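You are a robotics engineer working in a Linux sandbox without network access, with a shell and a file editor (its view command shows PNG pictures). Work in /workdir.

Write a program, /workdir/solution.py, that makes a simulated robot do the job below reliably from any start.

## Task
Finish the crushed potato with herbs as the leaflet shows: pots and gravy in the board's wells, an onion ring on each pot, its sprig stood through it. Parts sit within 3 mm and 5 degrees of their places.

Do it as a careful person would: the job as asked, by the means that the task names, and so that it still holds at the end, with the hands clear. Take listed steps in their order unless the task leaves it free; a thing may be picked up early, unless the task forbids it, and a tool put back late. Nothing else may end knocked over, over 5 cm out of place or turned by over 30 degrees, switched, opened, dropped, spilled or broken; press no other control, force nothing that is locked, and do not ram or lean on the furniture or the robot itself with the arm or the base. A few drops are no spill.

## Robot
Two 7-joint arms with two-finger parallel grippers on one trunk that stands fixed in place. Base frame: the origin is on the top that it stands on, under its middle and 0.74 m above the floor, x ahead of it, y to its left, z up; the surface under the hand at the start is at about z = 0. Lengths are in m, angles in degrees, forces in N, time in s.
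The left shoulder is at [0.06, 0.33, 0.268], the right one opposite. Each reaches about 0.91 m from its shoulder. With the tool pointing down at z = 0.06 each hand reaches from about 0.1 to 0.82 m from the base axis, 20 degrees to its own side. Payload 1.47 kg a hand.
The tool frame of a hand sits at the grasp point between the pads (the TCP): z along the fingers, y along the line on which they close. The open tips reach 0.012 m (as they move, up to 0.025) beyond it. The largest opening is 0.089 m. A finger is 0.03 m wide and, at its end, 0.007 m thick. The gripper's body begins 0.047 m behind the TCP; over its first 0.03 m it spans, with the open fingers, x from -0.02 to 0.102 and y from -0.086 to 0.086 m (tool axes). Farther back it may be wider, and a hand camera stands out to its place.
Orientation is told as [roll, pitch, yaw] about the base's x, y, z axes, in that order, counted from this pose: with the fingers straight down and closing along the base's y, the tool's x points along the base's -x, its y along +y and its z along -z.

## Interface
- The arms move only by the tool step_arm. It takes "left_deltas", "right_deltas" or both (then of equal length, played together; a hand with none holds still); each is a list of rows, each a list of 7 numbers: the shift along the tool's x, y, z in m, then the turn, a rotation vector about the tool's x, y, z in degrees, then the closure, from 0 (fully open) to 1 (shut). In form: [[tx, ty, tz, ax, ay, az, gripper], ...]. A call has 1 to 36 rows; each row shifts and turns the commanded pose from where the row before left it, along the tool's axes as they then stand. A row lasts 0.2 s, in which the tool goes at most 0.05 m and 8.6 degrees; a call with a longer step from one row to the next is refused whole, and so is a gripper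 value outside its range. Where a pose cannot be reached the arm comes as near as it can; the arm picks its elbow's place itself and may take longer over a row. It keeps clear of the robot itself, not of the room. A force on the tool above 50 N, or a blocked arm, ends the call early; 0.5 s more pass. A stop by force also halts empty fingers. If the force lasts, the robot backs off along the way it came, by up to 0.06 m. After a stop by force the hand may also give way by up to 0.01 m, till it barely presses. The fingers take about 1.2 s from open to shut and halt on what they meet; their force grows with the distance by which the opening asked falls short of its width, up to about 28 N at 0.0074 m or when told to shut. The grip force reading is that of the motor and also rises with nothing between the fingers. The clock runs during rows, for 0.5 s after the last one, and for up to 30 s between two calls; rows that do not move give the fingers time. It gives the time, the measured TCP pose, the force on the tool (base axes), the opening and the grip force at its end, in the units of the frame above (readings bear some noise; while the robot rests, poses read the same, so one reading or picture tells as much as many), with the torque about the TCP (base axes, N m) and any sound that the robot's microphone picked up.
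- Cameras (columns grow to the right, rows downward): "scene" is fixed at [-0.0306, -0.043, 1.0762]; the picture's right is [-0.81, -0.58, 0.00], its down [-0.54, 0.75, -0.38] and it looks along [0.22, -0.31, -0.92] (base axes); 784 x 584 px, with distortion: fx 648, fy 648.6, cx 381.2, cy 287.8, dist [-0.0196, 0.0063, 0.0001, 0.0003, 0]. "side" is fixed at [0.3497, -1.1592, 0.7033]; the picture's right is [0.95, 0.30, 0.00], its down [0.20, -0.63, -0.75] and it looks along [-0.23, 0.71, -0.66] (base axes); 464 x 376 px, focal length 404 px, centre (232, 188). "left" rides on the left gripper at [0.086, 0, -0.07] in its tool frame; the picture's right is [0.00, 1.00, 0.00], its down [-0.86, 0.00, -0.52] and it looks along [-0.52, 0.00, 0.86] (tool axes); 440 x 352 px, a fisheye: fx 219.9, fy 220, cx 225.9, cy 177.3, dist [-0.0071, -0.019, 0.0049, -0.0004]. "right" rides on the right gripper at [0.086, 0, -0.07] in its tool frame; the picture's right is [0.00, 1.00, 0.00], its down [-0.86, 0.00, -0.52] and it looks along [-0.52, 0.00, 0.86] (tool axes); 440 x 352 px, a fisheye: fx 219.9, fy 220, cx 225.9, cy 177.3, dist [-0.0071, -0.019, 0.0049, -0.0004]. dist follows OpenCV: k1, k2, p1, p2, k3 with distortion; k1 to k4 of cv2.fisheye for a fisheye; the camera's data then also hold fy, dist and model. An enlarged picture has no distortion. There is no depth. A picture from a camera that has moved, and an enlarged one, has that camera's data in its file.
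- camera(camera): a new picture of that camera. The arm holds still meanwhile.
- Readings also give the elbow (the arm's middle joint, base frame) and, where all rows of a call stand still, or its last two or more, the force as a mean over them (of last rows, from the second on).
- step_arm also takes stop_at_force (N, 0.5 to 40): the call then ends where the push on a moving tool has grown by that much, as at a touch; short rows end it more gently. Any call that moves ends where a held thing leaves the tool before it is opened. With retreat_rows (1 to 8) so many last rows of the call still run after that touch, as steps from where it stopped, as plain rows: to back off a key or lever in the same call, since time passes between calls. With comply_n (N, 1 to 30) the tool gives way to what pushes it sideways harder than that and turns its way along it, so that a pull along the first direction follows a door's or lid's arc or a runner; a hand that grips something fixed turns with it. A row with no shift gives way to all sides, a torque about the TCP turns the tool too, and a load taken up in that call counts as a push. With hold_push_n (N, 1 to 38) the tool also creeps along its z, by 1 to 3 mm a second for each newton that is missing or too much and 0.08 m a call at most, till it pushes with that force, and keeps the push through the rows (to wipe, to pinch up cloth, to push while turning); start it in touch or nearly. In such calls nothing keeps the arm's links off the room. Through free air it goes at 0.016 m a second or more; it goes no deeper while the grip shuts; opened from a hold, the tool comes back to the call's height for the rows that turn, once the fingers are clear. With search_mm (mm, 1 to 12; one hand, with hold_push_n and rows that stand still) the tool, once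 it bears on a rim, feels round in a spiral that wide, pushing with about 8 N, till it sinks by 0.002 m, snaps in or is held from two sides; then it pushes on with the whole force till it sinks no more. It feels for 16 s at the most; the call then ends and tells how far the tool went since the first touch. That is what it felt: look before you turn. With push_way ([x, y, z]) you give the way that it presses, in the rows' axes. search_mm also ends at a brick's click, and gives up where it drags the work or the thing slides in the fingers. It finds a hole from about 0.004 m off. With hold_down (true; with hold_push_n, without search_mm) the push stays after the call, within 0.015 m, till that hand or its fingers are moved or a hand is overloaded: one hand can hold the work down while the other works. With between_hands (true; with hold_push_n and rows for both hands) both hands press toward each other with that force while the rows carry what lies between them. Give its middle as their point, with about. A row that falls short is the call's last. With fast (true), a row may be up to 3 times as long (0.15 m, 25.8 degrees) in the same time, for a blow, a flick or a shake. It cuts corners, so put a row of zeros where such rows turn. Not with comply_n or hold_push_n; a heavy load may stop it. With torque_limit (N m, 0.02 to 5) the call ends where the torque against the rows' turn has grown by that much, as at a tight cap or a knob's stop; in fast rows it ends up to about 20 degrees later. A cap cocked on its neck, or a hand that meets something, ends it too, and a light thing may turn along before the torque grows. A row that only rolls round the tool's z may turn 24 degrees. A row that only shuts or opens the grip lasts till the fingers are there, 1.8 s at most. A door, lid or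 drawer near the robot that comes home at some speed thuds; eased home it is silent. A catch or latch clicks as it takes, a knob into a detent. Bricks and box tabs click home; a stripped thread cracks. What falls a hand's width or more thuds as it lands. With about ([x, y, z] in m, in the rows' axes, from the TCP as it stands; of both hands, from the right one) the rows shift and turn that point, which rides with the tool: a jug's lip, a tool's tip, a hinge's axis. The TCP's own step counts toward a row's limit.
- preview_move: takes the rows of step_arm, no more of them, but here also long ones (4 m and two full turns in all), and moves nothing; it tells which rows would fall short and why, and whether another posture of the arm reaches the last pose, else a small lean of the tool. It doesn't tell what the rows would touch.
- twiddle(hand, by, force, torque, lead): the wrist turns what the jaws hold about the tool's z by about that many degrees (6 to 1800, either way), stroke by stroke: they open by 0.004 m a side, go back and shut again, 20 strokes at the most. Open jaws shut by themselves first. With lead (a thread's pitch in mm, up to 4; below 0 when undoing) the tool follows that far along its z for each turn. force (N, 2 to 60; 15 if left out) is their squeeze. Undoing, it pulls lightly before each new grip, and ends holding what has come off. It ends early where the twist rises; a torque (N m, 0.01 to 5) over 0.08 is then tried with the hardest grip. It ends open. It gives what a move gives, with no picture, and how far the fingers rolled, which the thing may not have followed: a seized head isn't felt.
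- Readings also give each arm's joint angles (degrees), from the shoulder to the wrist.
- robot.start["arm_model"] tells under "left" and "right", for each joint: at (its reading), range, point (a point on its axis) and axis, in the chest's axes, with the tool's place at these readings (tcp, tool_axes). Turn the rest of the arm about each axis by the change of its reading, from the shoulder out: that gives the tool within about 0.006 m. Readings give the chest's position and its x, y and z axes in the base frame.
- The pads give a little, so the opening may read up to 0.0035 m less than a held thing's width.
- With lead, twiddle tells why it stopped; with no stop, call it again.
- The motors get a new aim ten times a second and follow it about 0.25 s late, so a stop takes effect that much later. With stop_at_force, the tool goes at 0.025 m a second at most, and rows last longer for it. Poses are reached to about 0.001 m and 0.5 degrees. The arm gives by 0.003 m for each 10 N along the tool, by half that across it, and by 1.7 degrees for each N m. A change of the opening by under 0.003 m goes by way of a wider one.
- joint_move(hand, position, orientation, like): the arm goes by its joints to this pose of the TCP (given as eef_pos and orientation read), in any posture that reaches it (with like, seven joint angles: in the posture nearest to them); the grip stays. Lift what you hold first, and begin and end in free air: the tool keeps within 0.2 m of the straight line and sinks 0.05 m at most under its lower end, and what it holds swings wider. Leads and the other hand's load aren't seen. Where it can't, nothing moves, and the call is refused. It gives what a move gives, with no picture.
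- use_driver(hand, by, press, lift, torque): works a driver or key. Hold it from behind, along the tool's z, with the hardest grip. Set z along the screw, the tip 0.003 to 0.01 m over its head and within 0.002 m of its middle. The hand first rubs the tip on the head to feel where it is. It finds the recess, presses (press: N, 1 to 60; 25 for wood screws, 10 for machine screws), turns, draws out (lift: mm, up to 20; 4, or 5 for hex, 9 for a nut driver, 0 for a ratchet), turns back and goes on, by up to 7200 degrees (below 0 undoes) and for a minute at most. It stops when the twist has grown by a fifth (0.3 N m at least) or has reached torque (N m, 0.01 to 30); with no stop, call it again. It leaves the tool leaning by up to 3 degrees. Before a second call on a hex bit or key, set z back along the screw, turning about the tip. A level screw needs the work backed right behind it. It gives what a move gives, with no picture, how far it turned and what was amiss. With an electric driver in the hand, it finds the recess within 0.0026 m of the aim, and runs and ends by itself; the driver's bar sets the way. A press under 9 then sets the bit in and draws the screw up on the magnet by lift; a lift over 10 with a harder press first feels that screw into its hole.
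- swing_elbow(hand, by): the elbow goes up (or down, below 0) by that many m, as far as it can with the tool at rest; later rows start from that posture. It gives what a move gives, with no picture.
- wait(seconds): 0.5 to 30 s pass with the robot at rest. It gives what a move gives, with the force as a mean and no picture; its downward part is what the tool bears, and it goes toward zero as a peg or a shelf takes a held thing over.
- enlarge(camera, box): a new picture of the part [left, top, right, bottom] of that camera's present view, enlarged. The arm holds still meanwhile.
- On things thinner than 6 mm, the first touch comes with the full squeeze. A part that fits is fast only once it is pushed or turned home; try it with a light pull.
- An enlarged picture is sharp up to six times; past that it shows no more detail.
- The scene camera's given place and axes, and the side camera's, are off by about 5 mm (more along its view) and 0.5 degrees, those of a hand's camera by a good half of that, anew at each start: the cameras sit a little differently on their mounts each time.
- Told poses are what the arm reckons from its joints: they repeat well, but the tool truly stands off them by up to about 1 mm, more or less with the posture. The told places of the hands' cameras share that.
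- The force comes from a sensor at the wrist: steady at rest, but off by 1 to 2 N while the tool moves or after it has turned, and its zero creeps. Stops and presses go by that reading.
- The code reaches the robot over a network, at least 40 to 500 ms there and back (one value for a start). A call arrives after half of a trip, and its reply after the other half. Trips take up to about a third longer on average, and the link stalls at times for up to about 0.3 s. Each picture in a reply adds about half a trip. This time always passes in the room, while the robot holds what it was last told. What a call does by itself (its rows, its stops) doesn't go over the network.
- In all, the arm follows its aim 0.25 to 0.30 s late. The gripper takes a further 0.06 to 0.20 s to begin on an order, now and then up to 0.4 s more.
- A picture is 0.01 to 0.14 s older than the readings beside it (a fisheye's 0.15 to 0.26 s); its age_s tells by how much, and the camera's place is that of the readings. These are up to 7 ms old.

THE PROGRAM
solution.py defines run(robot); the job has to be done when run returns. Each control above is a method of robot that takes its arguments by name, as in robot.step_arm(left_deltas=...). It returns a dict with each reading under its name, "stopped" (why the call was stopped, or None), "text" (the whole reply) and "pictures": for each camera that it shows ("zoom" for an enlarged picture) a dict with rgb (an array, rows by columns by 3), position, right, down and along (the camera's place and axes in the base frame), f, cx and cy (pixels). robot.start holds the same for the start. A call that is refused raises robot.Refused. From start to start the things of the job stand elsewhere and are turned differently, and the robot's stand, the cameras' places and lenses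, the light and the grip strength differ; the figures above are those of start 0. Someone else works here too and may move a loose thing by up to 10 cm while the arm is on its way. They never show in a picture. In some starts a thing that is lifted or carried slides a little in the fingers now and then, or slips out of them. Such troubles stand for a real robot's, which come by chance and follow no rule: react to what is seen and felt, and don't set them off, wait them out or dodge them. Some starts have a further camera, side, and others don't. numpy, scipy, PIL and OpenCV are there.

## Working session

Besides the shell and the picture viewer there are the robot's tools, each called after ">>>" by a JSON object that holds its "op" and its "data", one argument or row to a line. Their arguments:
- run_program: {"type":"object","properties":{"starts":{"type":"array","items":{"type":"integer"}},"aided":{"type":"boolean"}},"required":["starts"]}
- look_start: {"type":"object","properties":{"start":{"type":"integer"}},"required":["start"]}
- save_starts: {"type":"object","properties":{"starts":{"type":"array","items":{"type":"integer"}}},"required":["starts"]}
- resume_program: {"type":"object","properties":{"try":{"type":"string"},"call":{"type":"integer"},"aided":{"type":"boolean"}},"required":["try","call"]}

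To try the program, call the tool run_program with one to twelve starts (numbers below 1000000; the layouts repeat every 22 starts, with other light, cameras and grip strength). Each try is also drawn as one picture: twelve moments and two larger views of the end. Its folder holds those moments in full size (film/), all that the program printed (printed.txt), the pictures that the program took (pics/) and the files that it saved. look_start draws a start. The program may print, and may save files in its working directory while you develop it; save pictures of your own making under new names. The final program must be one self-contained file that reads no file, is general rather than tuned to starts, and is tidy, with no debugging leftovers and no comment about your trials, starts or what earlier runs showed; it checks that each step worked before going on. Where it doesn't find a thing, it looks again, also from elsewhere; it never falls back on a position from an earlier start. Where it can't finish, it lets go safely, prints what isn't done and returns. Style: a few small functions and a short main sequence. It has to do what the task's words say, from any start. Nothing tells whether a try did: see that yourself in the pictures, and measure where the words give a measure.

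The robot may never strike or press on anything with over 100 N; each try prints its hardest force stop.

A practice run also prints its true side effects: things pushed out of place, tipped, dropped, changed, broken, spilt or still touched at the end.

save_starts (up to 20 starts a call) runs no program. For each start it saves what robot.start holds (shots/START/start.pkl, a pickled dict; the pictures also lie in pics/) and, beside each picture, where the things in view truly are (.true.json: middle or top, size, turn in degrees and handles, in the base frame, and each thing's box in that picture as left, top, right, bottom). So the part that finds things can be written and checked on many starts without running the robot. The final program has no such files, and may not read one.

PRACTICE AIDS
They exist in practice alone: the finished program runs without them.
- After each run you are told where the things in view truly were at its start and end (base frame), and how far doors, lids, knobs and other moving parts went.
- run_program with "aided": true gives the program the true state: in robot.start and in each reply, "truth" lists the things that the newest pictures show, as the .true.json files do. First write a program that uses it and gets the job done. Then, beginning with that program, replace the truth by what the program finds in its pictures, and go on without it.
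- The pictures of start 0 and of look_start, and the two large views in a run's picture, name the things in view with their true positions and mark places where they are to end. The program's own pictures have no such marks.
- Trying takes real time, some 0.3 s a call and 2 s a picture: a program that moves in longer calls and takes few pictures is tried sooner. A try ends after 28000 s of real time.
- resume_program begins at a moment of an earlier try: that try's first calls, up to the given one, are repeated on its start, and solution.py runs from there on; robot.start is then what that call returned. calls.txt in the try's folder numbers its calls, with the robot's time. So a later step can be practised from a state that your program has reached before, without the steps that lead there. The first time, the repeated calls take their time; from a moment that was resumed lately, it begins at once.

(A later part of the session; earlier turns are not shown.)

>>> {"op": "run_program", "data": {
  "starts": [44,45,46,47,48,49,50,51,52,53,54],
  "aided": true
}}

```text
start 44: the program ran to its end; ended at 39 s after 26 calls; force stops 0; side effects: none; picture: runs/025_start44/film.png
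truly, at the start (base frame, m): tasting board middle [0.232, -0.28, 0.015], turned -90.0 degrees; red potato pot middle [0.503, 0.053, 0.023], turned -98.0 degrees; onion ring middle [0.135, -0.681, 0.012], turned -45.0 degrees; parsley sprig middle [0.362, -0.359, 0.017], turned 123.0 degrees; black potato pot middle [0.369, -0.035, 0.023], turned -87.0 degrees; onion ring middle [0.3, -0.757, 0.006], turned -36.0 degrees; purple basil sprig middle [0.418, -0.584, 0.016], turned -137.0 degrees; blue potato pot middle [0.256, -0.029, 0.023], turned -78.0 degrees; onion ring middle [0.366, -0.445, 0.006], turned -33.0 degrees; rosemary sprig middle [0.293, -0.531, 0.058], turned -96.0 degrees; gravy pourer middle [0.12, -0.063, 0.03], turned 67.0 degrees; garnish slate middle [0.096, -0.615, 0.003], turned -66.0 degrees; leaflet middle [0.561, -0.276, 0.133], turned -86.0 degrees; herb stand middle [0.286, -0.588, 0.014], turned -96.0 degrees
truly, at the end (base frame, m): tasting board middle [0.232, -0.28, 0.015], turned -90.0 degrees; red potato pot middle [0.503, 0.053, 0.023], turned -98.0 degrees; onion ring middle [0.135, -0.681, 0.012], turned -45.0 degrees; parsley sprig middle [0.362, -0.359, 0.017], turned 123.0 degrees; black potato pot middle [0.369, -0.035, 0.023], turned -87.0 degrees; onion ring middle [0.3, -0.757, 0.006], turned -36.0 degrees; purple basil sprig middle [0.418, -0.584, 0.016], turned -137.0 degrees; blue potato pot middle [0.256, -0.029, 0.023], turned -78.0 degrees; onion ring middle [0.366, -0.445, 0.006], turned -33.0 degrees; rosemary sprig middle [0.293, -0.531, 0.058], turned -96.0 degrees; gravy pourer middle [0.12, -0.063, 0.03], turned 67.0 degrees; steel cross middle [0.224, 0.625, 0.009], turned -82.0 degrees; skewer middle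 [0.354, 0.663, 0.081], turned -90.0 degrees; skewer middle [0.354, 0.623, 0.081], turned -90.0 degrees; skewer middle [0.354, 0.583, 0.081], turned -90.0 degrees; leaflet middle [0.561, -0.276, 0.133], turned -86.0 degrees

start 45: the program ran to its end; ended at 36 s after 26 calls; force stops 0; side effects: none; picture: runs/025_start45/film.png
truly, at the start (base frame, m): tasting board middle [0.264, -0.305, 0.015], turned -94.0 degrees; red potato pot middle [0.046, -0.129, 0.023], turned -141.0 degrees; onion ring middle [0.431, -0.402, 0.006], turned -88.0 degrees; parsley sprig middle [0.444, -0.698, 0.017], turned 25.0 degrees; black potato pot middle [0.395, -0.218, 0.023], turned -149.0 degrees; onion ring middle [0.423, -0.484, 0.006], turned -33.0 degrees; purple basil sprig middle [0.456, -0.59, 0.016], turned 178.0 degrees; blue potato pot middle [0.409, 0.016, 0.023], turned 59.0 degrees; onion ring middle [0.143, -0.587, 0.006], turned 72.0 degrees; rosemary sprig middle [0.332, -0.591, 0.058], turned -87.0 degrees; gravy pourer middle [0.186, -0.064, 0.03], turned 155.0 degrees; garnish slate middle [0.252, -0.647, 0.003], turned -90.0 degrees; herb stand middle [0.334, -0.648, 0.014], turned -87.0 degrees
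truly, at the end (base frame, m): tasting board middle [0.264, -0.305, 0.015], turned -94.0 degrees; red potato pot middle [0.046, -0.129, 0.023], turned -141.0 degrees; onion ring middle [0.431, -0.402, 0.006], turned -88.0 degrees; parsley sprig middle [0.444, -0.698, 0.017], turned 25.0 degrees; black potato pot middle [0.395, -0.218, 0.023], turned -149.0 degrees; onion ring middle [0.423, -0.484, 0.006], turned -33.0 degrees; purple basil sprig middle [0.456, -0.59, 0.016], turned 178.0 degrees; blue potato pot middle [0.409, 0.016, 0.023], turned 59.0 degrees; onion ring middle [0.143, -0.587, 0.006], turned 72.0 degrees; rosemary sprig middle [0.332, -0.591, 0.058], turned -87.0 degrees; gravy pourer middle [0.186, -0.064, 0.03], turned 155.0 degrees; steel cross middle [0.274, 0.575, 0.009], turned -82.0 degrees

start 46: the program ran to its end; ended at 46 s after 29 calls; force stops 0; side effects: none; picture: runs/025_start46/film.png
truly, at the start (base frame, m): tasting board middle [0.262, 0.008, 0.015], turned -91.0 degrees; red potato pot middle [0.423, 0.064, 0.023], turned 79.0 degrees; onion ring middle [0.11, -0.22, 0.006], turned -119.0 degrees; parsley sprig middle [0.169, -0.405, 0.017], turned -13.0 degrees; black potato pot middle [0.336, 0.252, 0.023], turned -64.0 degrees; onion ring middle [0.298, -0.544, 0.006], turned 86.0 degrees; purple basil sprig middle [0.399, -0.156, 0.016], turned 134.0 degrees; blue potato pot middle [0.213, 0.301, 0.023], turned -70.0 degrees; onion ring middle [0.273, -0.352, 0.012], turned 81.0 degrees; rosemary sprig middle [0.385, -0.309, 0.058], turned -90.0 degrees; gravy pourer middle [0.148, 0.084, 0.03], turned -14.0 degrees; leaflet middle [0.583, -0.028, 0.133], turned -94.0 degrees; herb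 stand middle [0.385, -0.366, 0.014], turned -90.0 degrees; garnish slate middle [0.267, -0.361, 0.003], turned -94.0 degrees
truly, at the end (base frame, m): tasting board middle [0.262, 0.008, 0.015], turned -91.0 degrees; red potato pot middle [0.423, 0.064, 0.023], turned 79.0 degrees; onion ring middle [0.11, -0.22, 0.006], turned -119.0 degrees; parsley sprig middle [0.169, -0.405, 0.017], turned -13.0 degrees; black potato pot middle [0.336, 0.252, 0.023], turned -64.0 degrees; onion ring middle [0.298, -0.544, 0.006], turned 86.0 degrees; purple basil sprig middle [0.399, -0.156, 0.016], turned 134.0 degrees; blue potato pot middle [0.213, 0.301, 0.023], turned -70.0 degrees; onion ring middle [0.273, -0.352, 0.012], turned 81.0 degrees; rosemary sprig middle [0.385, -0.309, 0.058], turned -90.0 degrees; gravy pourer middle [0.148, 0.084, 0.03], turned -14.0 degrees; leaflet middle [0.583, -0.028, 0.133], turned -94.0 degrees; steel cross middle [0.274, 0.875, 0.009], turned -82.0 degrees; post sleeve middle [0.402, 0.748, 0.101], turned -90.0 degrees; skewer middle [0.404, 0.833, 0.081], turned -90.0 degrees; garnish slate middle [0.267, -0.361, 0.003], turned -94.0 degrees

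start 47: the program ran to its end; ended at 36 s after 29 calls; force stops 0; side effects: none; picture: runs/025_start47/film.png
truly, at the start (base frame, m): tasting board middle [0.257, 0.05, 0.015], turned -88.0 degrees; red potato pot middle [0.21, 0.385, 0.023], turned 19.0 degrees; onion ring middle [0.168, -0.311, 0.011], turned -63.0 degrees; parsley sprig middle [0.461, -0.103, 0.017], turned -176.0 degrees; black potato pot middle [0.403, 0.166, 0.023], turned -97.0 degrees; onion ring middle [0.389, -0.033, 0.006], turned 86.0 degrees; purple basil sprig middle [0.116, -0.183, 0.016], turned -149.0 degrees; blue potato pot middle [0.408, 0.041, 0.023], turned 63.0 degrees; onion ring middle [0.451, -0.404, 0.006], turned 166.0 degrees; rosemary sprig middle [0.358, -0.193, 0.058], turned -90.0 degrees; gravy pourer middle [0.302, 0.368, 0.03], turned -47.0 degrees; leaflet middle [0.577, 0.17, 0.133], turned -88.0 degrees; herb stand middle [0.357, -0.25, 0.014], turned -90.0 degrees; garnish slate middle [0.225, -0.258, 0.003], turned -105.0 degrees
truly, at the end (base frame, m): tasting board middle [0.257, 0.05, 0.015], turned -88.0 degrees; red potato pot middle [0.21, 0.385, 0.023], turned 19.0 degrees; onion ring middle [0.168, -0.311, 0.011], turned -63.0 degrees; parsley sprig middle [0.461, -0.103, 0.017], turned -176.0 degrees; black potato pot middle [0.403, 0.166, 0.023], turned -97.0 degrees; onion ring middle [0.389, -0.033, 0.006], turned 86.0 degrees; purple basil sprig middle [0.116, -0.183, 0.016], turned -149.0 degrees; blue potato pot middle [0.408, 0.041, 0.023], turned 63.0 degrees; onion ring middle [0.451, -0.404, 0.006], turned 166.0 degrees; rosemary sprig middle [0.358, -0.193, 0.058], turned -90.0 degrees; gravy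 pourer middle [0.302, 0.368, 0.03], turned -47.0 degrees; garnish slate middle [0.225, -0.258, 0.003], turned -105.0 degrees; herb stand middle [0.357, -0.25, 0.014], turned -90.0 degrees; post sleeve middle [0.402, 0.848, 0.101], turned -90.0 degrees; leaflet middle [0.577, 0.17, 0.133], turned -88.0 degrees; steel cross middle [0.274, 0.975, 0.009], turned -82.0 degrees

start 48: the program ran to its end; ended at 39 s after 27 calls; force stops 0; side effects: none; picture: runs/025_start48/film.png
truly, at the start (base frame, m): tasting board middle [0.345, 0.156, 0.015], turned -96.0 degrees; red potato pot middle [0.191, 0.307, 0.023], turned 91.0 degrees; onion ring middle [0.227, -0.07, 0.012], turned -115.0 degrees; parsley sprig middle [0.152, -0.167, 0.017], turned -19.0 degrees; black potato pot middle [0.344, 0.395, 0.023], turned -91.0 degrees; onion ring middle [0.309, -0.306, 0.006], turned -55.0 degrees; purple basil sprig middle [0.2, 0.045, 0.016], turned -142.0 degrees; blue potato pot middle [0.207, 0.144, 0.023], turned 110.0 degrees; onion ring middle [0.119, -0.036, 0.006], turned -101.0 degrees; rosemary sprig middle [0.396, -0.097, 0.058], turned -103.0 degrees; gravy pourer middle [0.214, 0.479, 0.03], turned -122.0 degrees; leaflet middle [0.572, 0.13, 0.133], turned -97.0 degrees; herb stand middle [0.383, -0.152, 0.014], turned -103.0 degrees; garnish slate middle [0.252, -0.147, 0.003], turned -90.0 degrees
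truly, at the end (base frame, m): tasting board middle [0.345, 0.156, 0.015], turned -96.0 degrees; red potato pot middle [0.191, 0.307, 0.023], turned 91.0 degrees; onion ring middle [0.227, -0.07, 0.012], turned -115.0 degrees; parsley sprig middle [0.152, -0.167, 0.017], turned -19.0 degrees; black potato pot middle [0.344, 0.395, 0.023], turned -91.0 degrees; onion ring middle [0.309, -0.306, 0.006], turned -55.0 degrees; purple basil sprig middle [0.2, 0.045, 0.016], turned -142.0 degrees; blue potato pot middle [0.207, 0.144, 0.023], turned 110.0 degrees; onion ring middle [0.119, -0.036, 0.006], turned -101.0 degrees; rosemary sprig middle [0.396, -0.097, 0.058], turned -103.0 degrees; gravy pourer middle [0.214, 0.479, 0.03], turned -122.0 degrees; garnish slate middle [0.252, -0.147, 0.003], turned -90.0 degrees; herb stand middle [0.383, -0.152, 0.014], turned -103.0 degrees; leaflet middle [0.572, 0.13, 0.133], turned -97.0 degrees

start 49: the program ran to its end; ended at 35 s after 26 calls; force stops 0; side effects: none; picture: runs/025_start49/film.png
truly, at the start (base frame, m): tasting board middle [0.226, -0.337, 0.015], turned 100.0 degrees; red potato pot middle [0.092, -0.075, 0.023], turned -26.0 degrees; onion ring middle [0.43, -0.562, 0.006], turned 93.0 degrees; parsley sprig middle [0.384, -0.475, 0.017], turned 62.0 degrees; black potato pot middle [0.511, -0.011, 0.023], turned -74.0 degrees; onion ring middle [0.378, -0.794, 0.006], turned -106.0 degrees; purple basil sprig middle [0.259, -0.654, 0.022], turned 179.0 degrees; blue potato pot middle [0.234, 0.012, 0.023], turned -161.0 degrees; onion ring middle [0.093, -0.541, 0.006], turned -101.0 degrees; rosemary sprig middle [0.357, -0.61, 0.058], turned -90.0 degrees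; gravy pourer middle [0.382, -0.277, 0.03], turned -70.0 degrees; garnish slate middle [0.265, -0.678, 0.003], turned -97.0 degrees; herb stand middle [0.356, -0.667, 0.014], turned -90.0 degrees; leaflet middle [0.584, -0.346, 0.133], turned -86.0 degrees
truly, at the end (base frame, m): tasting board middle [0.226, -0.337, 0.015], turned 100.0 degrees; red potato pot middle [0.092, -0.075, 0.023], turned -26.0 degrees; onion ring middle [0.43, -0.562, 0.006], turned 93.0 degrees; parsley sprig middle [0.384, -0.475, 0.017], turned 62.0 degrees; black potato pot middle [0.511, -0.011, 0.023], turned -74.0 degrees; onion ring middle [0.378, -0.794, 0.006], turned -106.0 degrees; purple basil sprig middle [0.259, -0.654, 0.022], turned 179.0 degrees; blue potato pot middle [0.234, 0.012, 0.023], turned -161.0 degrees; onion ring middle [0.093, -0.541, 0.006], turned -101.0 degrees; rosemary sprig middle [0.357, -0.61, 0.058], turned -90.0 degrees; gravy pourer middle [0.382, -0.277, 0.03], turned -70.0 degrees; steel cross middle [0.274, 0.575, 0.009], turned -82.0 degrees

start 50: the program ran to its end; ended at 30 s after 26 calls; force stops 0; side effects: none; picture: runs/025_start50/film.png
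truly, at the start (base frame, m): tasting board middle [0.215, -0.187, 0.015], turned 92.0 degrees; red potato pot middle [0.352, -0.189, 0.023], turned -40.0 degrees; onion ring middle [0.422, -0.551, 0.006], turned -134.0 degrees; parsley sprig middle [0.127, -0.679, 0.017], turned 3.0 degrees; black potato pot middle [0.097, 0.104, 0.023], turned -161.0 degrees; onion ring middle [0.084, -0.56, 0.006], turned -49.0 degrees; purple basil sprig middle [0.24, -0.54, 0.022], turned -88.0 degrees; blue potato pot middle [0.344, 0.022, 0.023], turned -120.0 degrees; onion ring middle [0.411, -0.706, 0.006], turned 94.0 degrees; rosemary sprig middle [0.281, -0.439, 0.058], turned -74.0 degrees; gravy pourer middle [0.19, 0.163, 0.03], turned -35.0 degrees; leaflet middle [0.592, -0.168, 0.133], turned -84.0 degrees; garnish slate middle [0.195, -0.521, 0.003], turned -74.0 degrees
truly, at the end (base frame, m): tasting board middle [0.215, -0.187, 0.015], turned 92.0 degrees; red potato pot middle [0.352, -0.189, 0.023], turned -40.0 degrees; onion ring middle [0.422, -0.551, 0.006], turned -134.0 degrees; parsley sprig middle [0.127, -0.679, 0.017], turned 3.0 degrees; black potato pot middle [0.097, 0.104, 0.023], turned -161.0 degrees; onion ring middle [0.084, -0.56, 0.006], turned -49.0 degrees; purple basil sprig middle [0.24, -0.54, 0.022], turned -88.0 degrees; blue potato pot middle [0.344, 0.022, 0.023], turned -120.0 degrees; onion ring middle [0.411, -0.706, 0.006], turned 94.0 degrees; rosemary sprig middle [0.281, -0.439, 0.058], turned -74.0 degrees; gravy pourer middle [0.19, 0.163, 0.03], turned -35.0 degrees; steel cross middle [0.274, 0.675, 0.009], turned -82.0 degrees; leaflet middle [0.592, -0.168, 0.133], turned -84.0 degrees; skewer middle [0.404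, 0.713, 0.081], turned -90.0 degrees; skewer middle [0.404, 0.673, 0.081], turned -90.0 degrees; skewer middle [0.404, 0.633, 0.081], turned -90.0 degrees

start 51: the program ran to its end; ended at 37 s after 27 calls; force stops 0; side effects: none; picture: runs/025_start51/film.png
truly, at the start (base frame, m): tasting board middle [0.282, 0.17, 0.015], turned -90.0 degrees; red potato pot middle [0.195, 0.596, 0.023], turned -69.0 degrees; onion ring middle [0.171, 0.106, 0.006], turned -96.0 degrees; parsley sprig middle [0.381, -0.303, 0.017], turned -124.0 degrees; black potato pot middle [0.44, 0.363, 0.023], turned -153.0 degrees; onion ring middle [0.132, 0.016, 0.006], turned 177.0 degrees; purple basil sprig middle [0.415, -0.055, 0.016], turned -131.0 degrees; blue potato pot middle [0.153, 0.197, 0.023], turned -74.0 degrees; onion ring middle [0.135, -0.238, 0.011], turned -38.0 degrees; rosemary sprig middle [0.346, -0.084, 0.058], turned -87.0 degrees; gravy pourer middle [0.243, 0.484, 0.03], turned 98.0 degrees; leaflet middle [0.599, 0.134, 0.133], turned -92.0 degrees; herb stand middle [0.348, -0.141, 0.014], turned -87.0 degrees; garnish slate middle [0.21, -0.173, 0.003], turned -118.0 degrees
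truly, at the end (base frame, m): tasting board middle [0.282, 0.17, 0.015], turned -90.0 degrees; red potato pot middle [0.195, 0.596, 0.023], turned -69.0 degrees; onion ring middle [0.171, 0.106, 0.006], turned -96.0 degrees; parsley sprig middle [0.381, -0.303, 0.017], turned -124.0 degrees; black potato pot middle [0.44, 0.363, 0.023], turned -153.0 degrees; onion ring middle [0.132, 0.016, 0.006], turned 177.0 degrees; purple basil sprig middle [0.415, -0.055, 0.016], turned -131.0 degrees; blue potato pot middle [0.153, 0.197, 0.023], turned -74.0 degrees; onion ring middle [0.135, -0.238, 0.011], turned -38.0 degrees; rosemary sprig middle [0.346, -0.084, 0.058], turned -87.0 degrees; gravy pourer middle [0.243, 0.484, 0.03], turned 98.0 degrees; herb stand middle [0.348, -0.141, 0.014], turned -87.0 degrees; garnish slate middle [0.21, -0.173, 0.003], turned -118.0 degrees; leaflet middle [0.599, 0.134, 0.133], turned -92.0 degrees

start 52: the program ran to its end; ended at 33 s after 26 calls; force stops 0; side effects: none; picture: runs/025_start52/film.png
truly, at the start (base frame, m): tasting board middle [0.298, -0.347, 0.015], turned -124.0 degrees; red potato pot middle [0.103, 0.082, 0.023], turned -25.0 degrees; onion ring middle [0.402, -0.772, 0.006], turned 172.0 degrees; parsley sprig middle [0.099, -0.631, 0.017], turned -30.0 degrees; black potato pot middle [0.313, 0.035, 0.023], turned -170.0 degrees; onion ring middle [0.211, -0.8, 0.006], turned -117.0 degrees; purple basil sprig middle [0.237, -0.647, 0.022], turned 107.0 degrees; blue potato pot middle [0.406, -0.033, 0.023], turned 113.0 degrees; onion ring middle [0.497, -0.605, 0.006], turned -122.0 degrees; rosemary sprig middle [0.348, -0.575, 0.058], turned -91.0 degrees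; gravy pourer middle [0.069, -0.214, 0.03], turned -68.0 degrees; leaflet middle [0.565, -0.308, 0.133], turned -90.0 degrees; garnish slate middle [0.252, -0.647, 0.003], turned -90.0 degrees; herb stand middle [0.346, -0.632, 0.014], turned -91.0 degrees
truly, at the end (base frame, m): tasting board middle [0.298, -0.347, 0.015], turned -124.0 degrees; red potato pot middle [0.103, 0.082, 0.023], turned -25.0 degrees; onion ring middle [0.402, -0.772, 0.006], turned 172.0 degrees; parsley sprig middle [0.099, -0.631, 0.017], turned -30.0 degrees; black potato pot middle [0.313, 0.035, 0.023], turned -170.0 degrees; onion ring middle [0.211, -0.8, 0.006], turned -117.0 degrees; purple basil sprig middle [0.237, -0.647, 0.022], turned 107.0 degrees; blue potato pot middle [0.406, -0.033, 0.023], turned 113.0 degrees; onion ring middle [0.497, -0.605, 0.006], turned -122.0 degrees; rosemary sprig middle [0.348, -0.575, 0.058], turned -91.0 degrees; gravy pourer middle [0.069, -0.214, 0.03], turned -68.0 degrees; steel cross middle [0.274, 0.575, 0.009], turned -82.0 degrees

start 53: the program ran to its end; ended at 51 s after 28 calls; force stops 0; side effects: none; picture: runs/025_start53/film.png
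truly, at the start (base frame, m): tasting board middle [0.31, 0.105, 0.015], turned -94.0 degrees; red potato pot middle [0.156, 0.409, 0.023], turned -151.0 degrees; onion ring middle [0.075, -0.167, 0.006], turned -153.0 degrees; parsley sprig middle [0.12, 0.1, 0.017], turned 159.0 degrees; black potato pot middle [0.254, 0.393, 0.023], turned -26.0 degrees; onion ring middle [0.173, -0.029, 0.006], turned -36.0 degrees; purple basil sprig middle [0.307, -0.172, 0.016], turned 16.0 degrees; blue potato pot middle [0.352, 0.425, 0.023], turned -128.0 degrees; onion ring middle [0.451, -0.028, 0.006], turned 164.0 degrees; rosemary sprig middle [0.382, -0.188, 0.058], turned -93.0 degrees; gravy pourer middle [0.229, 0.544, 0.03], turned -48.0 degrees; leaflet middle [0.603, 0.04, 0.133], turned -85.0 degrees; herb stand middle [0.378, -0.245, 0.014], turned -93.0 degrees; garnish slate middle [0.252, -0.197, 0.003], turned -90.0 degrees
truly, at the end (base frame, m): tasting board middle [0.31, 0.105, 0.015], turned -94.0 degrees; red potato pot middle [0.156, 0.409, 0.023], turned -151.0 degrees; onion ring middle [0.075, -0.167, 0.006], turned -153.0 degrees; parsley sprig middle [0.12, 0.1, 0.017], turned 159.0 degrees; black potato pot middle [0.254, 0.393, 0.023], turned -26.0 degrees; onion ring middle [0.173, -0.029, 0.006], turned -36.0 degrees; purple basil sprig middle [0.307, -0.172, 0.016], turned 16.0 degrees; blue potato pot middle [0.352, 0.425, 0.023], turned -128.0 degrees; onion ring middle [0.451, -0.028, 0.006], turned 164.0 degrees; rosemary sprig middle [0.382, -0.188, 0.058], turned -93.0 degrees; gravy pourer middle [0.229, 0.544, 0.03], turned -48.0 degrees; garnish slate middle [0.252, -0.197, 0.003], turned -90.0 degrees; herb stand middle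 [0.378, -0.245, 0.014], turned -93.0 degrees; leaflet middle [0.603, 0.04, 0.133], turned -85.0 degrees; post sleeve middle [0.402, 0.898, 0.101], turned -90.0 degrees

start 54: the program ran to its end; ended at 36 s after 26 calls; force stops 0; side effects: none; picture: runs/025_start54/film.png
truly, at the start (base frame, m): tasting board middle [0.331, 0.106, 0.015], turned 91.0 degrees; red potato pot middle [0.305, 0.478, 0.023], turned -125.0 degrees; onion ring middle [0.097, -0.032, 0.006], turned -140.0 degrees; parsley sprig middle [0.398, -0.332, 0.017], turned 34.0 degrees; black potato pot middle [0.459, 0.377, 0.023], turned 0.0 degrees; onion ring middle [0.154, -0.351, 0.006], turned -104.0 degrees; purple basil sprig middle [0.153, 0.084, 0.016], turned 8.0 degrees; blue potato pot middle [0.248, 0.353, 0.023], turned 118.0 degrees; onion ring middle [0.252, -0.177, 0.012], turned 94.0 degrees; rosemary sprig middle [0.358, -0.143, 0.058], turned -90.0 degrees; gravy pourer middle [0.072, 0.215, 0.03], turned 134.0 degrees; leaflet middle [0.542, 0.056, 0.133], turned -99.0 degrees; herb stand middle [0.357, -0.2, 0.014], turned -90.0 degrees; garnish slate middle [0.265, -0.204, 0.003], turned -87.0 degrees
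truly, at the end (base frame, m): tasting board middle [0.331, 0.106, 0.015], turned 91.0 degrees; red potato pot middle [0.305, 0.478, 0.023], turned -125.0 degrees; onion ring middle [0.097, -0.032, 0.006], turned -140.0 degrees; parsley sprig middle [0.398, -0.332, 0.017], turned 34.0 degrees; black potato pot middle [0.459, 0.377, 0.023], turned 0.0 degrees; onion ring middle [0.154, -0.351, 0.006], turned -104.0 degrees; purple basil sprig middle [0.153, 0.084, 0.016], turned 8.0 degrees; blue potato pot middle [0.248, 0.353, 0.023], turned 118.0 degrees; onion ring middle [0.252, -0.177, 0.012], turned 94.0 degrees; rosemary sprig middle [0.358, -0.143, 0.058], turned -90.0 degrees; gravy pourer middle [0.072, 0.215, 0.03], turned 134.0 degrees; garnish slate middle [0.265, -0.204, 0.003], turned -87.0 degrees; herb stand middle [0.357, -0.2, 0.014], turned -90.0 degrees; leaflet middle [0.542, 0.056, 0.133], turned -99.0 degrees; post sleeve middle [0.402, 0.898, 0.101], turned -90.0 degrees
```

>>> {"op": "run_program", "data": {
  "starts": [55,56,57,58,59,60,61,62,63,64,65],
  "aided": true
}}

```text
start 55: the program ran to its end; ended at 38 s after 28 calls; force stops 0; side effects: none; picture: runs/026_start55/film.png
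truly, at the start (base frame, m): tasting board middle [0.282, 0.17, 0.015], turned -90.0 degrees; red potato pot middle [0.295, 0.421, 0.023], turned -40.0 degrees; onion ring middle [0.395, -0.331, 0.006], turned 61.0 degrees; parsley sprig middle [0.407, 0.031, 0.017], turned 151.0 degrees; black potato pot middle [0.165, 0.286, 0.023], turned -1.0 degrees; onion ring middle [0.108, -0.113, 0.006], turned -170.0 degrees; purple basil sprig middle [0.504, -0.132, 0.016], turned 24.0 degrees; blue potato pot middle [0.111, 0.204, 0.023], turned 57.0 degrees; onion ring middle [0.245, -0.185, 0.012], turned 91.0 degrees; rosemary sprig middle [0.36, -0.12, 0.058], turned -98.0 degrees; gravy pourer middle [0.401, 0.3, 0.03], turned 99.0 degrees; leaflet middle [0.591, 0.227, 0.133], turned -80.0 degrees; herb stand middle [0.352, -0.176, 0.014], turned -97.0 degrees; garnish slate middle [0.238, -0.161, 0.003], turned -101.0 degrees
truly, at the end (base frame, m): tasting board middle [0.282, 0.17, 0.015], turned -90.0 degrees; red potato pot middle [0.295, 0.421, 0.023], turned -40.0 degrees; onion ring middle [0.395, -0.331, 0.006], turned 61.0 degrees; parsley sprig middle [0.407, 0.031, 0.017], turned 151.0 degrees; black potato pot middle [0.165, 0.286, 0.023], turned -1.0 degrees; onion ring middle [0.108, -0.113, 0.006], turned -170.0 degrees; purple basil sprig middle [0.504, -0.132, 0.016], turned 24.0 degrees; blue potato pot middle [0.111, 0.204, 0.023], turned 57.0 degrees; onion ring middle [0.245, -0.185, 0.012], turned 91.0 degrees; rosemary sprig middle [0.36, -0.12, 0.058], turned -98.0 degrees; gravy pourer middle [0.401, 0.3, 0.03], turned 99.0 degrees; garnish slate middle [0.238, -0.161, 0.003], turned -101.0 degrees; herb stand middle [0.352,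 -0.176, 0.014], turned -97.0 degrees

start 56: the program ran to its end; ended at 31 s after 26 calls; force stops 0; side effects: none; picture: runs/026_start56/film.png
truly, at the start (base frame, m): tasting board middle [0.288, -0.039, 0.015], turned -108.0 degrees; red potato pot middle [0.357, 0.216, 0.023], turned 7.0 degrees; onion ring middle [0.166, -0.476, 0.011], turned -20.0 degrees; parsley sprig middle [-0.019, -0.443, 0.017], turned -175.0 degrees; black potato pot middle [0.098, 0.005, 0.023], turned 70.0 degrees; onion ring middle [0.451, -0.55, 0.006], turned -103.0 degrees; purple basil sprig middle [0.31, -0.594, 0.016], turned -24.0 degrees; blue potato pot middle [0.09, -0.172, 0.023], turned 43.0 degrees; onion ring middle [0.038, -0.576, 0.006], turned -89.0 degrees; rosemary sprig middle [0.345, -0.372, 0.058], turned -101.0 degrees; gravy pourer middle [0.226, 0.226, 0.03], turned 20.0 degrees; leaflet middle [0.55, -0.263, 0.133], turned -87.0 degrees; garnish slate middle [0.207, -0.538, 0.003], turned -90.0 degrees; sea salt box middle [0.077, -0.985, 0.009], turned -84.0 degrees; gravy stock box middle [0.177, -0.975, 0.009], turned -84.0 degrees
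truly, at the end (base frame, m): tasting board middle [0.288, -0.039, 0.015], turned -108.0 degrees; red potato pot middle [0.357, 0.216, 0.023], turned 7.0 degrees; onion ring middle [0.166, -0.476, 0.011], turned -20.0 degrees; parsley sprig middle [-0.019, -0.443, 0.017], turned -175.0 degrees; black potato pot middle [0.098, 0.005, 0.023], turned 70.0 degrees; onion ring middle [0.451, -0.55, 0.006], turned -103.0 degrees; purple basil sprig middle [0.31, -0.594, 0.016], turned -24.0 degrees; blue potato pot middle [0.09, -0.172, 0.023], turned 43.0 degrees; onion ring middle [0.038, -0.576, 0.006], turned -89.0 degrees; rosemary sprig middle [0.345, -0.372, 0.058], turned -101.0 degrees; gravy pourer middle [0.226, 0.226, 0.03], turned 20.0 degrees; steel cross middle [0.224, 0.725, 0.009], turned -82.0 degrees; skewer middle [0.354, 0.763, 0.081], turned -90.0 degrees; skewer middle [0.354, 0.723, 0.081], turned -90.0 degrees; skewer middle [0.354, 0.683, 0.081], turned -90.0 degrees; skewer middle [0.354, 0.643, 0.081], turned -90.0 degrees

start 57: the program ran to its end; ended at 39 s after 26 calls; force stops 0; side effects: none; picture: runs/026_start57/film.png
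truly, at the start (base frame, m): tasting board middle [0.309, 0.063, 0.015], turned -98.0 degrees; red potato pot middle [0.275, 0.461, 0.023], turned 1.0 degrees; onion ring middle [0.259, -0.413, 0.006], turned -103.0 degrees; parsley sprig middle [0.501, -0.157, 0.017], turned 92.0 degrees; black potato pot middle [0.163, 0.16, 0.023], turned 174.0 degrees; onion ring middle [0.07, -0.077, 0.006], turned 113.0 degrees; purple basil sprig middle [0.416, -0.379, 0.016], turned 126.0 degrees; blue potato pot middle [0.401, 0.493, 0.023], turned 19.0 degrees; onion ring middle [0.172, -0.324, 0.006], turned 108.0 degrees; rosemary sprig middle [0.35, -0.184, 0.058], turned -88.0 degrees; gravy pourer middle [0.363, 0.381, 0.03], turned -147.0 degrees; leaflet middle [0.579, 0.11, 0.133], turned -93.0 degrees; herb stand middle [0.352, -0.241, 0.014], turned -88.0 degrees; garnish slate middle [0.252, -0.247, 0.003], turned -90.0 degrees
truly, at the end (base frame, m): tasting board middle [0.309, 0.063, 0.015], turned -98.0 degrees; red potato pot middle [0.275, 0.461, 0.023], turned 1.0 degrees; onion ring middle [0.259, -0.413, 0.006], turned -103.0 degrees; parsley sprig middle [0.501, -0.157, 0.017], turned 92.0 degrees; black potato pot middle [0.163, 0.16, 0.023], turned 174.0 degrees; onion ring middle [0.07, -0.077, 0.006], turned 113.0 degrees; purple basil sprig middle [0.416, -0.379, 0.016], turned 126.0 degrees; blue potato pot middle [0.401, 0.493, 0.023], turned 19.0 degrees; onion ring middle [0.172, -0.324, 0.006], turned 108.0 degrees; rosemary sprig middle [0.35, -0.184, 0.058], turned -88.0 degrees; gravy pourer middle [0.363, 0.381, 0.03], turned -147.0 degrees; garnish slate middle [0.252, -0.247, 0.003], turned -90.0 degrees; herb stand middle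 [0.352, -0.241, 0.014], turned -88.0 degrees; leaflet middle [0.579, 0.11, 0.133], turned -93.0 degrees; post sleeve middle [0.402, 0.848, 0.101], turned -90.0 degrees; steel cross middle [0.274, 0.975, 0.009], turned -82.0 degrees

start 58: the program ran to its end; ended at 36 s after 26 calls; force stops 0; side effects: none; picture: runs/026_start58/film.png
truly, at the start (base frame, m): tasting board middle [0.272, -0.229, 0.015], turned -92.0 degrees; red potato pot middle [0.421, -0.166, 0.023], turned -145.0 degrees; onion ring middle [0.407, -0.343, 0.006], turned -169.0 degrees; parsley sprig middle [0.099, -0.5, 0.017], turned 71.0 degrees; black potato pot middle [0.448, 0.052, 0.023], turned -3.0 degrees; onion ring middle [0.156, -0.21, 0.006], turned -11.0 degrees; purple basil sprig middle [0.123, -0.595, 0.016], turned -25.0 degrees; blue potato pot middle [0.137, -0.057, 0.023], turned -158.0 degrees; onion ring middle [0.252, -0.508, 0.012], turned -120.0 degrees; rosemary sprig middle [0.435, -0.49, 0.058], turned -90.0 degrees; gravy pourer middle [0.231, 0.062, 0.03], turned 100.0 degrees; leaflet middle [0.602, -0.25, 0.133], turned -97.0 degrees; garnish slate middle [0.252, -0.547, 0.003], turned -90.0 degrees
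truly, at the end (base frame, m): tasting board middle [0.272, -0.229, 0.015], turned -92.0 degrees; red potato pot middle [0.421, -0.166, 0.023], turned -145.0 degrees; onion ring middle [0.407, -0.343, 0.006], turned -169.0 degrees; parsley sprig middle [0.099, -0.5, 0.017], turned 71.0 degrees; black potato pot middle [0.448, 0.052, 0.023], turned -3.0 degrees; onion ring middle [0.156, -0.21, 0.006], turned -11.0 degrees; purple basil sprig middle [0.123, -0.595, 0.016], turned -25.0 degrees; blue potato pot middle [0.137, -0.057, 0.023], turned -158.0 degrees; onion ring middle [0.252, -0.508, 0.012], turned -120.0 degrees; rosemary sprig middle [0.435, -0.49, 0.058], turned -90.0 degrees; gravy pourer middle [0.231, 0.062, 0.03], turned 100.0 degrees; steel cross middle [0.274, 0.675, 0.009], turned -82.0 degrees; skewer middle [0.404, 0.713, 0.081], turned -90.0 degrees; skewer middle [0.404, 0.673, 0.081], turned -90.0 degrees; skewer middle [0.404, 0.633, 0.081], turned -90.0 degrees

start 59: the program ran to its end; ended at 41 s after 29 calls; force stops 0; side effects: none; picture: runs/026_start59/film.png
truly, at the start (base frame, m): tasting board middle [0.281, 0.01, 0.015], turned -91.0 degrees; red potato pot middle [0.46, 0.441, 0.023], turned 19.0 degrees; onion ring middle [0.438, -0.279, 0.006], turned 63.0 degrees; parsley sprig middle [0.146, -0.147, 0.017], turned -100.0 degrees; black potato pot middle [0.534, 0.265, 0.023], turned 108.0 degrees; onion ring middle [0.062, -0.166, 0.006], turned -42.0 degrees; purple basil sprig middle [0.288, -0.374, 0.022], turned -35.0 degrees; blue potato pot middle [0.223, 0.277, 0.023], turned 148.0 degrees; onion ring middle [0.389, -0.176, 0.006], turned -10.0 degrees; rosemary sprig middle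 [0.358, -0.243, 0.058], turned -90.0 degrees; gravy pourer middle [0.42, 0.201, 0.03], turned 68.0 degrees; leaflet middle [0.598, -0.009, 0.133], turned -99.0 degrees; herb stand middle [0.357, -0.3, 0.014], turned -90.0 degrees; garnish slate middle [0.252, -0.297, 0.003], turned -90.0 degrees
truly, at the end (base frame, m): tasting board middle [0.281, 0.01, 0.015], turned -91.0 degrees; red potato pot middle [0.46, 0.441, 0.023], turned 19.0 degrees; onion ring middle [0.438, -0.279, 0.006], turned 63.0 degrees; parsley sprig middle [0.146, -0.147, 0.017], turned -100.0 degrees; black potato pot middle [0.534, 0.265, 0.023], turned 108.0 degrees; onion ring middle [0.062, -0.166, 0.006], turned -42.0 degrees; purple basil sprig middle [0.288, -0.374, 0.022], turned -35.0 degrees; blue potato pot middle [0.223, 0.277, 0.023], turned 148.0 degrees; onion ring middle [0.389, -0.176, 0.006], turned -10.0 degrees; rosemary sprig middle [0.358, -0.243, 0.058], turned -90.0 degrees; gravy pourer middle [0.42, 0.201, 0.03], turned 68.0 degrees; garnish slate middle [0.252, -0.297, 0.003], turned -90.0 degrees; herb stand middle [0.357, -0.3, 0.014], turned -90.0 degrees; leaflet middle [0.598, -0.009, 0.133], turned -99.0 degrees; post sleeve middle [0.402, 0.798, 0.101], turned -90.0 degrees; steel cross middle [0.274, 0.925, 0.009], turned -82.0 degrees

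start 60: the program ran to its end; ended at 39 s after 26 calls; force stops 0; side effects: none; picture: runs/026_start60/film.png
truly, at the start (base frame, m): tasting board middle [0.309, -0.139, 0.015], turned -93.0 degrees; red potato pot middle [0.317, 0.16, 0.023], turned -97.0 degrees; onion ring middle [0.187, -0.43, 0.012], turned 21.0 degrees; parsley sprig middle [0.153, -0.607, 0.017], turned 95.0 degrees; black potato pot middle [0.406, 0.1, 0.023], turned -133.0 degrees; onion ring middle [0.421, -0.228, 0.006], turned 81.0 degrees; purple basil sprig middle [0.536, -0.474, 0.016], turned -9.0 degrees; blue potato pot middle [0.109, -0.003, 0.023], turned -106.0 degrees; onion ring middle [0.157, -0.491, 0.011], turned -113.0 degrees; rosemary sprig middle [0.33, -0.389, 0.058], turned -77.0 degrees; gravy pourer middle [0.462, 0.261, 0.03], turned 29.0 degrees; leaflet middle [0.599, -0.088, 0.133], turned -82.0 degrees; sea salt box middle [0.127, -0.935, 0.009], turned -84.0 degrees; gravy stock box middle [0.227, -0.925, 0.009], turned -84.0 degrees; garnish slate middle [0.202, -0.441, 0.003], turned -95.0 degrees; herb rub tin middle [0.327, -0.93, 0.009], turned -90.0 degrees
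truly, at the end (base frame, m): tasting board middle [0.309, -0.139, 0.015], turned -93.0 degrees; red potato pot middle [0.317, 0.16, 0.023], turned -97.0 degrees; onion ring middle [0.187, -0.43, 0.012], turned 21.0 degrees; parsley sprig middle [0.153, -0.607, 0.017], turned 95.0 degrees; black potato pot middle [0.406, 0.1, 0.023], turned -133.0 degrees; onion ring middle [0.421, -0.228, 0.006], turned 81.0 degrees; purple basil sprig middle [0.536, -0.474, 0.016], turned -9.0 degrees; blue potato pot middle [0.109, -0.003, 0.023], turned -106.0 degrees; onion ring middle [0.157, -0.491, 0.011], turned -113.0 degrees; rosemary sprig middle [0.33, -0.389, 0.058], turned -77.0 degrees; gravy pourer middle [0.462, 0.261, 0.03], turned 29.0 degrees; steel cross middle [0.274, 0.775, 0.009], turned -82.0 degrees; leaflet middle [0.599, -0.088, 0.133], turned -82.0 degrees; skewer middle [0.404, 0.773, 0.081], turned -90.0 degrees; skewer middle [0.404, 0.733, 0.081], turned -90.0 degrees; post sleeve middle [0.402, 0.648, 0.101], turned -90.0 degrees

start 61: the program ran to its end; ended at 51 s after 29 calls; force stops 0; side effects: none; picture: runs/026_start61/film.png
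truly, at the start (base frame, m): tasting board middle [0.215, 0.038, 0.015], turned -88.0 degrees; red potato pot middle [0.42, 0.361, 0.023], turned 16.0 degrees; onion ring middle [0.408, -0.336, 0.006], turned 130.0 degrees; parsley sprig middle [0.274, -0.479, 0.017], turned 13.0 degrees; black potato pot middle [0.359, 0.018, 0.023], turned 68.0 degrees; onion ring middle [0.207, -0.458, 0.006], turned -76.0 degrees; purple basil sprig middle [0.208, -0.216, 0.022], turned -140.0 degrees; blue potato pot middle [0.362, 0.208, 0.023], turned -152.0 degrees; onion ring middle [0.069, -0.195, 0.006], turned -12.0 degrees; rosemary sprig middle [0.307, -0.215, 0.058], turned -94.0 degrees; gravy pourer middle [0.17, 0.311, 0.03], turned 113.0 degrees; leaflet middle [0.533, -0.027, 0.133], turned -94.0 degrees; herb stand middle [0.302, -0.272, 0.014], turned -94.0 degrees; garnish slate middle [0.204, -0.281, 0.003], turned -86.0 degrees
truly, at the end (base frame, m): tasting board middle [0.215, 0.038, 0.015], turned -88.0 degrees; red potato pot middle [0.42, 0.361, 0.023], turned 16.0 degrees; onion ring middle [0.408, -0.336, 0.006], turned 130.0 degrees; parsley sprig middle [0.274, -0.479, 0.017], turned 13.0 degrees; black potato pot middle [0.359, 0.018, 0.023], turned 68.0 degrees; onion ring middle [0.207, -0.458, 0.006], turned -76.0 degrees; purple basil sprig middle [0.208, -0.216, 0.022], turned -140.0 degrees; blue potato pot middle [0.362, 0.208, 0.023], turned -152.0 degrees; onion ring middle [0.069, -0.195, 0.006], turned -12.0 degrees; rosemary sprig middle [0.307, -0.215, 0.058], turned -94.0 degrees; gravy pourer middle [0.17, 0.311, 0.03], turned 113.0 degrees; leaflet middle [0.533, -0.027, 0.133], turned -94.0 degrees; herb stand middle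 [0.302, -0.272, 0.014], turned -94.0 degrees; post sleeve middle [0.352, 0.798, 0.101], turned -90.0 degrees; garnish slate middle [0.204, -0.281, 0.003], turned -86.0 degrees; skewer middle [0.354, 0.963, 0.081], turned -90.0 degrees

start 62: the program ran to its end; ended at 39 s after 29 calls; force stops 0; side effects: none; picture: runs/026_start62/film.png
truly, at the start (base frame, m): tasting board middle [0.207, 0.059, 0.015], turned 94.0 degrees; red potato pot middle [0.496, 0.378, 0.023], turned -157.0 degrees; onion ring middle [0.287, -0.201, 0.011], turned -74.0 degrees; parsley sprig middle [0.245, -0.435, 0.017], turned 95.0 degrees; black potato pot middle [0.371, 0.246, 0.023], turned -91.0 degrees; onion ring middle [0.363, -0.101, 0.006], turned 17.0 degrees; purple basil sprig middle [0.517, -0.375, 0.016], turned 64.0 degrees; blue potato pot middle [0.385, 0.118, 0.023], turned 112.0 degrees; onion ring middle [0.058, -0.149, 0.006], turned -44.0 degrees; rosemary sprig middle [0.358, -0.193, 0.058], turned -90.0 degrees; gravy pourer middle [0.314, 0.384, 0.03], turned 27.0 degrees; herb stand middle [0.357, -0.25, 0.014], turned -90.0 degrees; leaflet middle [0.584, 0.089, 0.133], turned -87.0 degrees; garnish slate middle [0.244, -0.241, 0.003], turned -91.0 degrees
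truly, at the end (base frame, m): tasting board middle [0.207, 0.059, 0.015], turned 94.0 degrees; red potato pot middle [0.496, 0.378, 0.023], turned -157.0 degrees; onion ring middle [0.287, -0.201, 0.011], turned -74.0 degrees; parsley sprig middle [0.245, -0.435, 0.017], turned 95.0 degrees; black potato pot middle [0.371, 0.246, 0.023], turned -91.0 degrees; onion ring middle [0.363, -0.101, 0.006], turned 17.0 degrees; purple basil sprig middle [0.517, -0.375, 0.016], turned 64.0 degrees; blue potato pot middle [0.385, 0.118, 0.023], turned 112.0 degrees; onion ring middle [0.058, -0.149, 0.006], turned -44.0 degrees; rosemary sprig middle [0.358, -0.193, 0.058], turned -90.0 degrees; gravy pourer middle [0.314, 0.384, 0.03], turned 27.0 degrees; garnish slate middle [0.244, -0.241, 0.003], turned -91.0 degrees; herb stand middle [0.357, -0.25, 0.014], turned -90.0 degrees; leaflet middle [0.584, 0.089, 0.133], turned -87.0 degrees; post sleeve middle [0.402, 0.848, 0.101], turned -90.0 degrees; steel cross middle [0.274, 0.975, 0.009], turned -82.0 degrees

start 63: the program ran to its end; ended at 44 s after 29 calls; force stops 0; side effects: none; picture: runs/026_start63/film.png
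truly, at the start (base frame, m): tasting board middle [0.277, -0.009, 0.015], turned -90.0 degrees; red potato pot middle [0.343, 0.412, 0.023], turned 4.0 degrees; onion ring middle [0.121, -0.005, 0.006], turned 14.0 degrees; parsley sprig middle [0.184, -0.478, 0.017], turned -117.0 degrees; black potato pot middle [0.16, 0.173, 0.023], turned 5.0 degrees; onion ring middle [0.401, -0.107, 0.006], turned -141.0 degrees; purple basil sprig middle [0.473, -0.373, 0.016], turned -10.0 degrees; blue potato pot middle [0.496, 0.366, 0.023], turned -120.0 degrees; onion ring middle [0.405, -0.175, 0.006], turned -137.0 degrees; rosemary sprig middle [0.341, -0.341, 0.058], turned -77.0 degrees; gravy pourer middle [0.416, 0.158, 0.03], turned 169.0 degrees; leaflet middle [0.612, -0.021, 0.133], turned -88.0 degrees; herb stand middle [0.352, -0.397, 0.014], turned -77.0 degrees; garnish slate middle [0.252, -0.347, 0.003], turned -90.0 degrees
truly, at the end (base frame, m): tasting board middle [0.277, -0.009, 0.015], turned -90.0 degrees; red potato pot middle [0.343, 0.412, 0.023], turned 4.0 degrees; onion ring middle [0.121, -0.005, 0.006], turned 14.0 degrees; parsley sprig middle [0.184, -0.478, 0.017], turned -117.0 degrees; black potato pot middle [0.16, 0.173, 0.023], turned 5.0 degrees; onion ring middle [0.401, -0.107, 0.006], turned -141.0 degrees; purple basil sprig middle [0.473, -0.373, 0.016], turned -10.0 degrees; blue potato pot middle [0.496, 0.366, 0.023], turned -120.0 degrees; onion ring middle [0.405, -0.175, 0.006], turned -137.0 degrees; rosemary sprig middle [0.341, -0.341, 0.058], turned -77.0 degrees; gravy pourer middle [0.416, 0.158, 0.03], turned 169.0 degrees; steel cross middle [0.274, 0.875, 0.009], turned -82.0 degrees; post sleeve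 middle [0.402, 0.748, 0.101], turned -90.0 degrees; leaflet middle [0.612, -0.021, 0.133], turned -88.0 degrees; garnish slate middle [0.252, -0.347, 0.003], turned -90.0 degrees; skewer middle [0.404, 0.833, 0.081], turned -90.0 degrees

start 64: the program ran to its end; ended at 40 s after 26 calls; force stops 0; side effects: none; picture: runs/026_start64/film.png
truly, at the start (base frame, m): tasting board middle [0.249, -0.322, 0.015], turned -81.0 degrees; red potato pot middle [0.064, -0.116, 0.023], turned 84.0 degrees; onion ring middle [0.216, -0.635, 0.011], turned 12.0 degrees; parsley sprig middle [0.461, -0.728, 0.017], turned -90.0 degrees; black potato pot middle [0.12, -0.017, 0.023], turned -74.0 degrees; onion ring middle [0.4, -0.409, 0.006], turned 24.0 degrees; purple basil sprig middle [0.157, -0.604, 0.016], turned -4.0 degrees; blue potato pot middle [0.399, -0.27, 0.023], turned 82.0 degrees; onion ring middle [0.473, -0.641, 0.006], turned -101.0 degrees; rosemary sprig middle [0.358, -0.593, 0.058], turned -90.0 degrees; gravy pourer middle [0.398, -0.025, 0.03], turned -98.0 degrees; herb stand middle [0.357, -0.65, 0.014], turned -90.0 degrees; garnish slate middle [0.258, -0.647, 0.003], turned -98.0 degrees; leaflet middle [0.574, -0.341, 0.133], turned -91.0 degrees
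truly, at the end (base frame, m): tasting board middle [0.249, -0.322, 0.015], turned -81.0 degrees; red potato pot middle [0.064, -0.116, 0.023], turned 84.0 degrees; onion ring middle [0.216, -0.635, 0.011], turned 12.0 degrees; parsley sprig middle [0.461, -0.728, 0.017], turned -90.0 degrees; black potato pot middle [0.12, -0.017, 0.023], turned -74.0 degrees; onion ring middle [0.4, -0.409, 0.006], turned 24.0 degrees; purple basil sprig middle [0.157, -0.604, 0.016], turned -4.0 degrees; blue potato pot middle [0.399, -0.27, 0.023], turned 82.0 degrees; onion ring middle [0.473, -0.641, 0.006], turned -101.0 degrees; rosemary sprig middle [0.358, -0.593, 0.058], turned -90.0 degrees; gravy pourer middle [0.398, -0.025, 0.03], turned -98.0 degrees; steel cross middle [0.274, 0.575, 0.009], turned -82.0 degrees

start 65: the program ran to its end; ended at 34 s after 27 calls; force stops 0; side effects: none; picture: runs/026_start65/film.png
truly, at the start (base frame, m): tasting board middle [0.305, 0.208, 0.015], turned 87.0 degrees; red potato pot middle [0.177, 0.46, 0.023], turned 110.0 degrees; onion ring middle [0.156, 0.204, 0.006], turned -60.0 degrees; parsley sprig middle [0.09, 0.094, 0.017], turned -125.0 degrees; black potato pot middle [0.147, 0.58, 0.023], turned -36.0 degrees; onion ring middle [0.14, -0.133, 0.01], turned 23.0 degrees; purple basil sprig middle [0.426, 0.153, 0.016], turned -4.0 degrees; blue potato pot middle [0.442, 0.553, 0.023], turned 4.0 degrees; onion ring middle [0.241, -0.302, 0.006], turned -129.0 degrees; rosemary sprig middle [0.347, -0.027, 0.058], turned -82.0 degrees; gravy pourer middle [0.348, 0.47, 0.03], turned 102.0 degrees; herb stand middle [0.354, -0.084, 0.014], turned -82.0 degrees; leaflet middle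 [0.599, 0.175, 0.133], turned -97.0 degrees; garnish slate middle [0.192, -0.135, 0.003], turned -68.0 degrees
truly, at the end (base frame, m): tasting board middle [0.305, 0.208, 0.015], turned 87.0 degrees; red potato pot middle [0.177, 0.46, 0.023], turned 110.0 degrees; onion ring middle [0.156, 0.204, 0.006], turned -60.0 degrees; parsley sprig middle [0.09, 0.094, 0.017], turned -125.0 degrees; black potato pot middle [0.147, 0.58, 0.023], turned -36.0 degrees; onion ring middle [0.14, -0.133, 0.01], turned 23.0 degrees; purple basil sprig middle [0.426, 0.153, 0.016], turned -4.0 degrees; blue potato pot middle [0.442, 0.553, 0.023], turned 4.0 degrees; onion ring middle [0.241, -0.302, 0.006], turned -129.0 degrees; rosemary sprig middle [0.347, -0.027, 0.058], turned -82.0 degrees; gravy pourer middle [0.348, 0.47, 0.03], turned 102.0 degrees; herb stand middle [0.354, -0.084, 0.014], turned -82.0 degrees; garnish slate middle [0.192, -0.135, 0.003], turned -68.0 degrees
```

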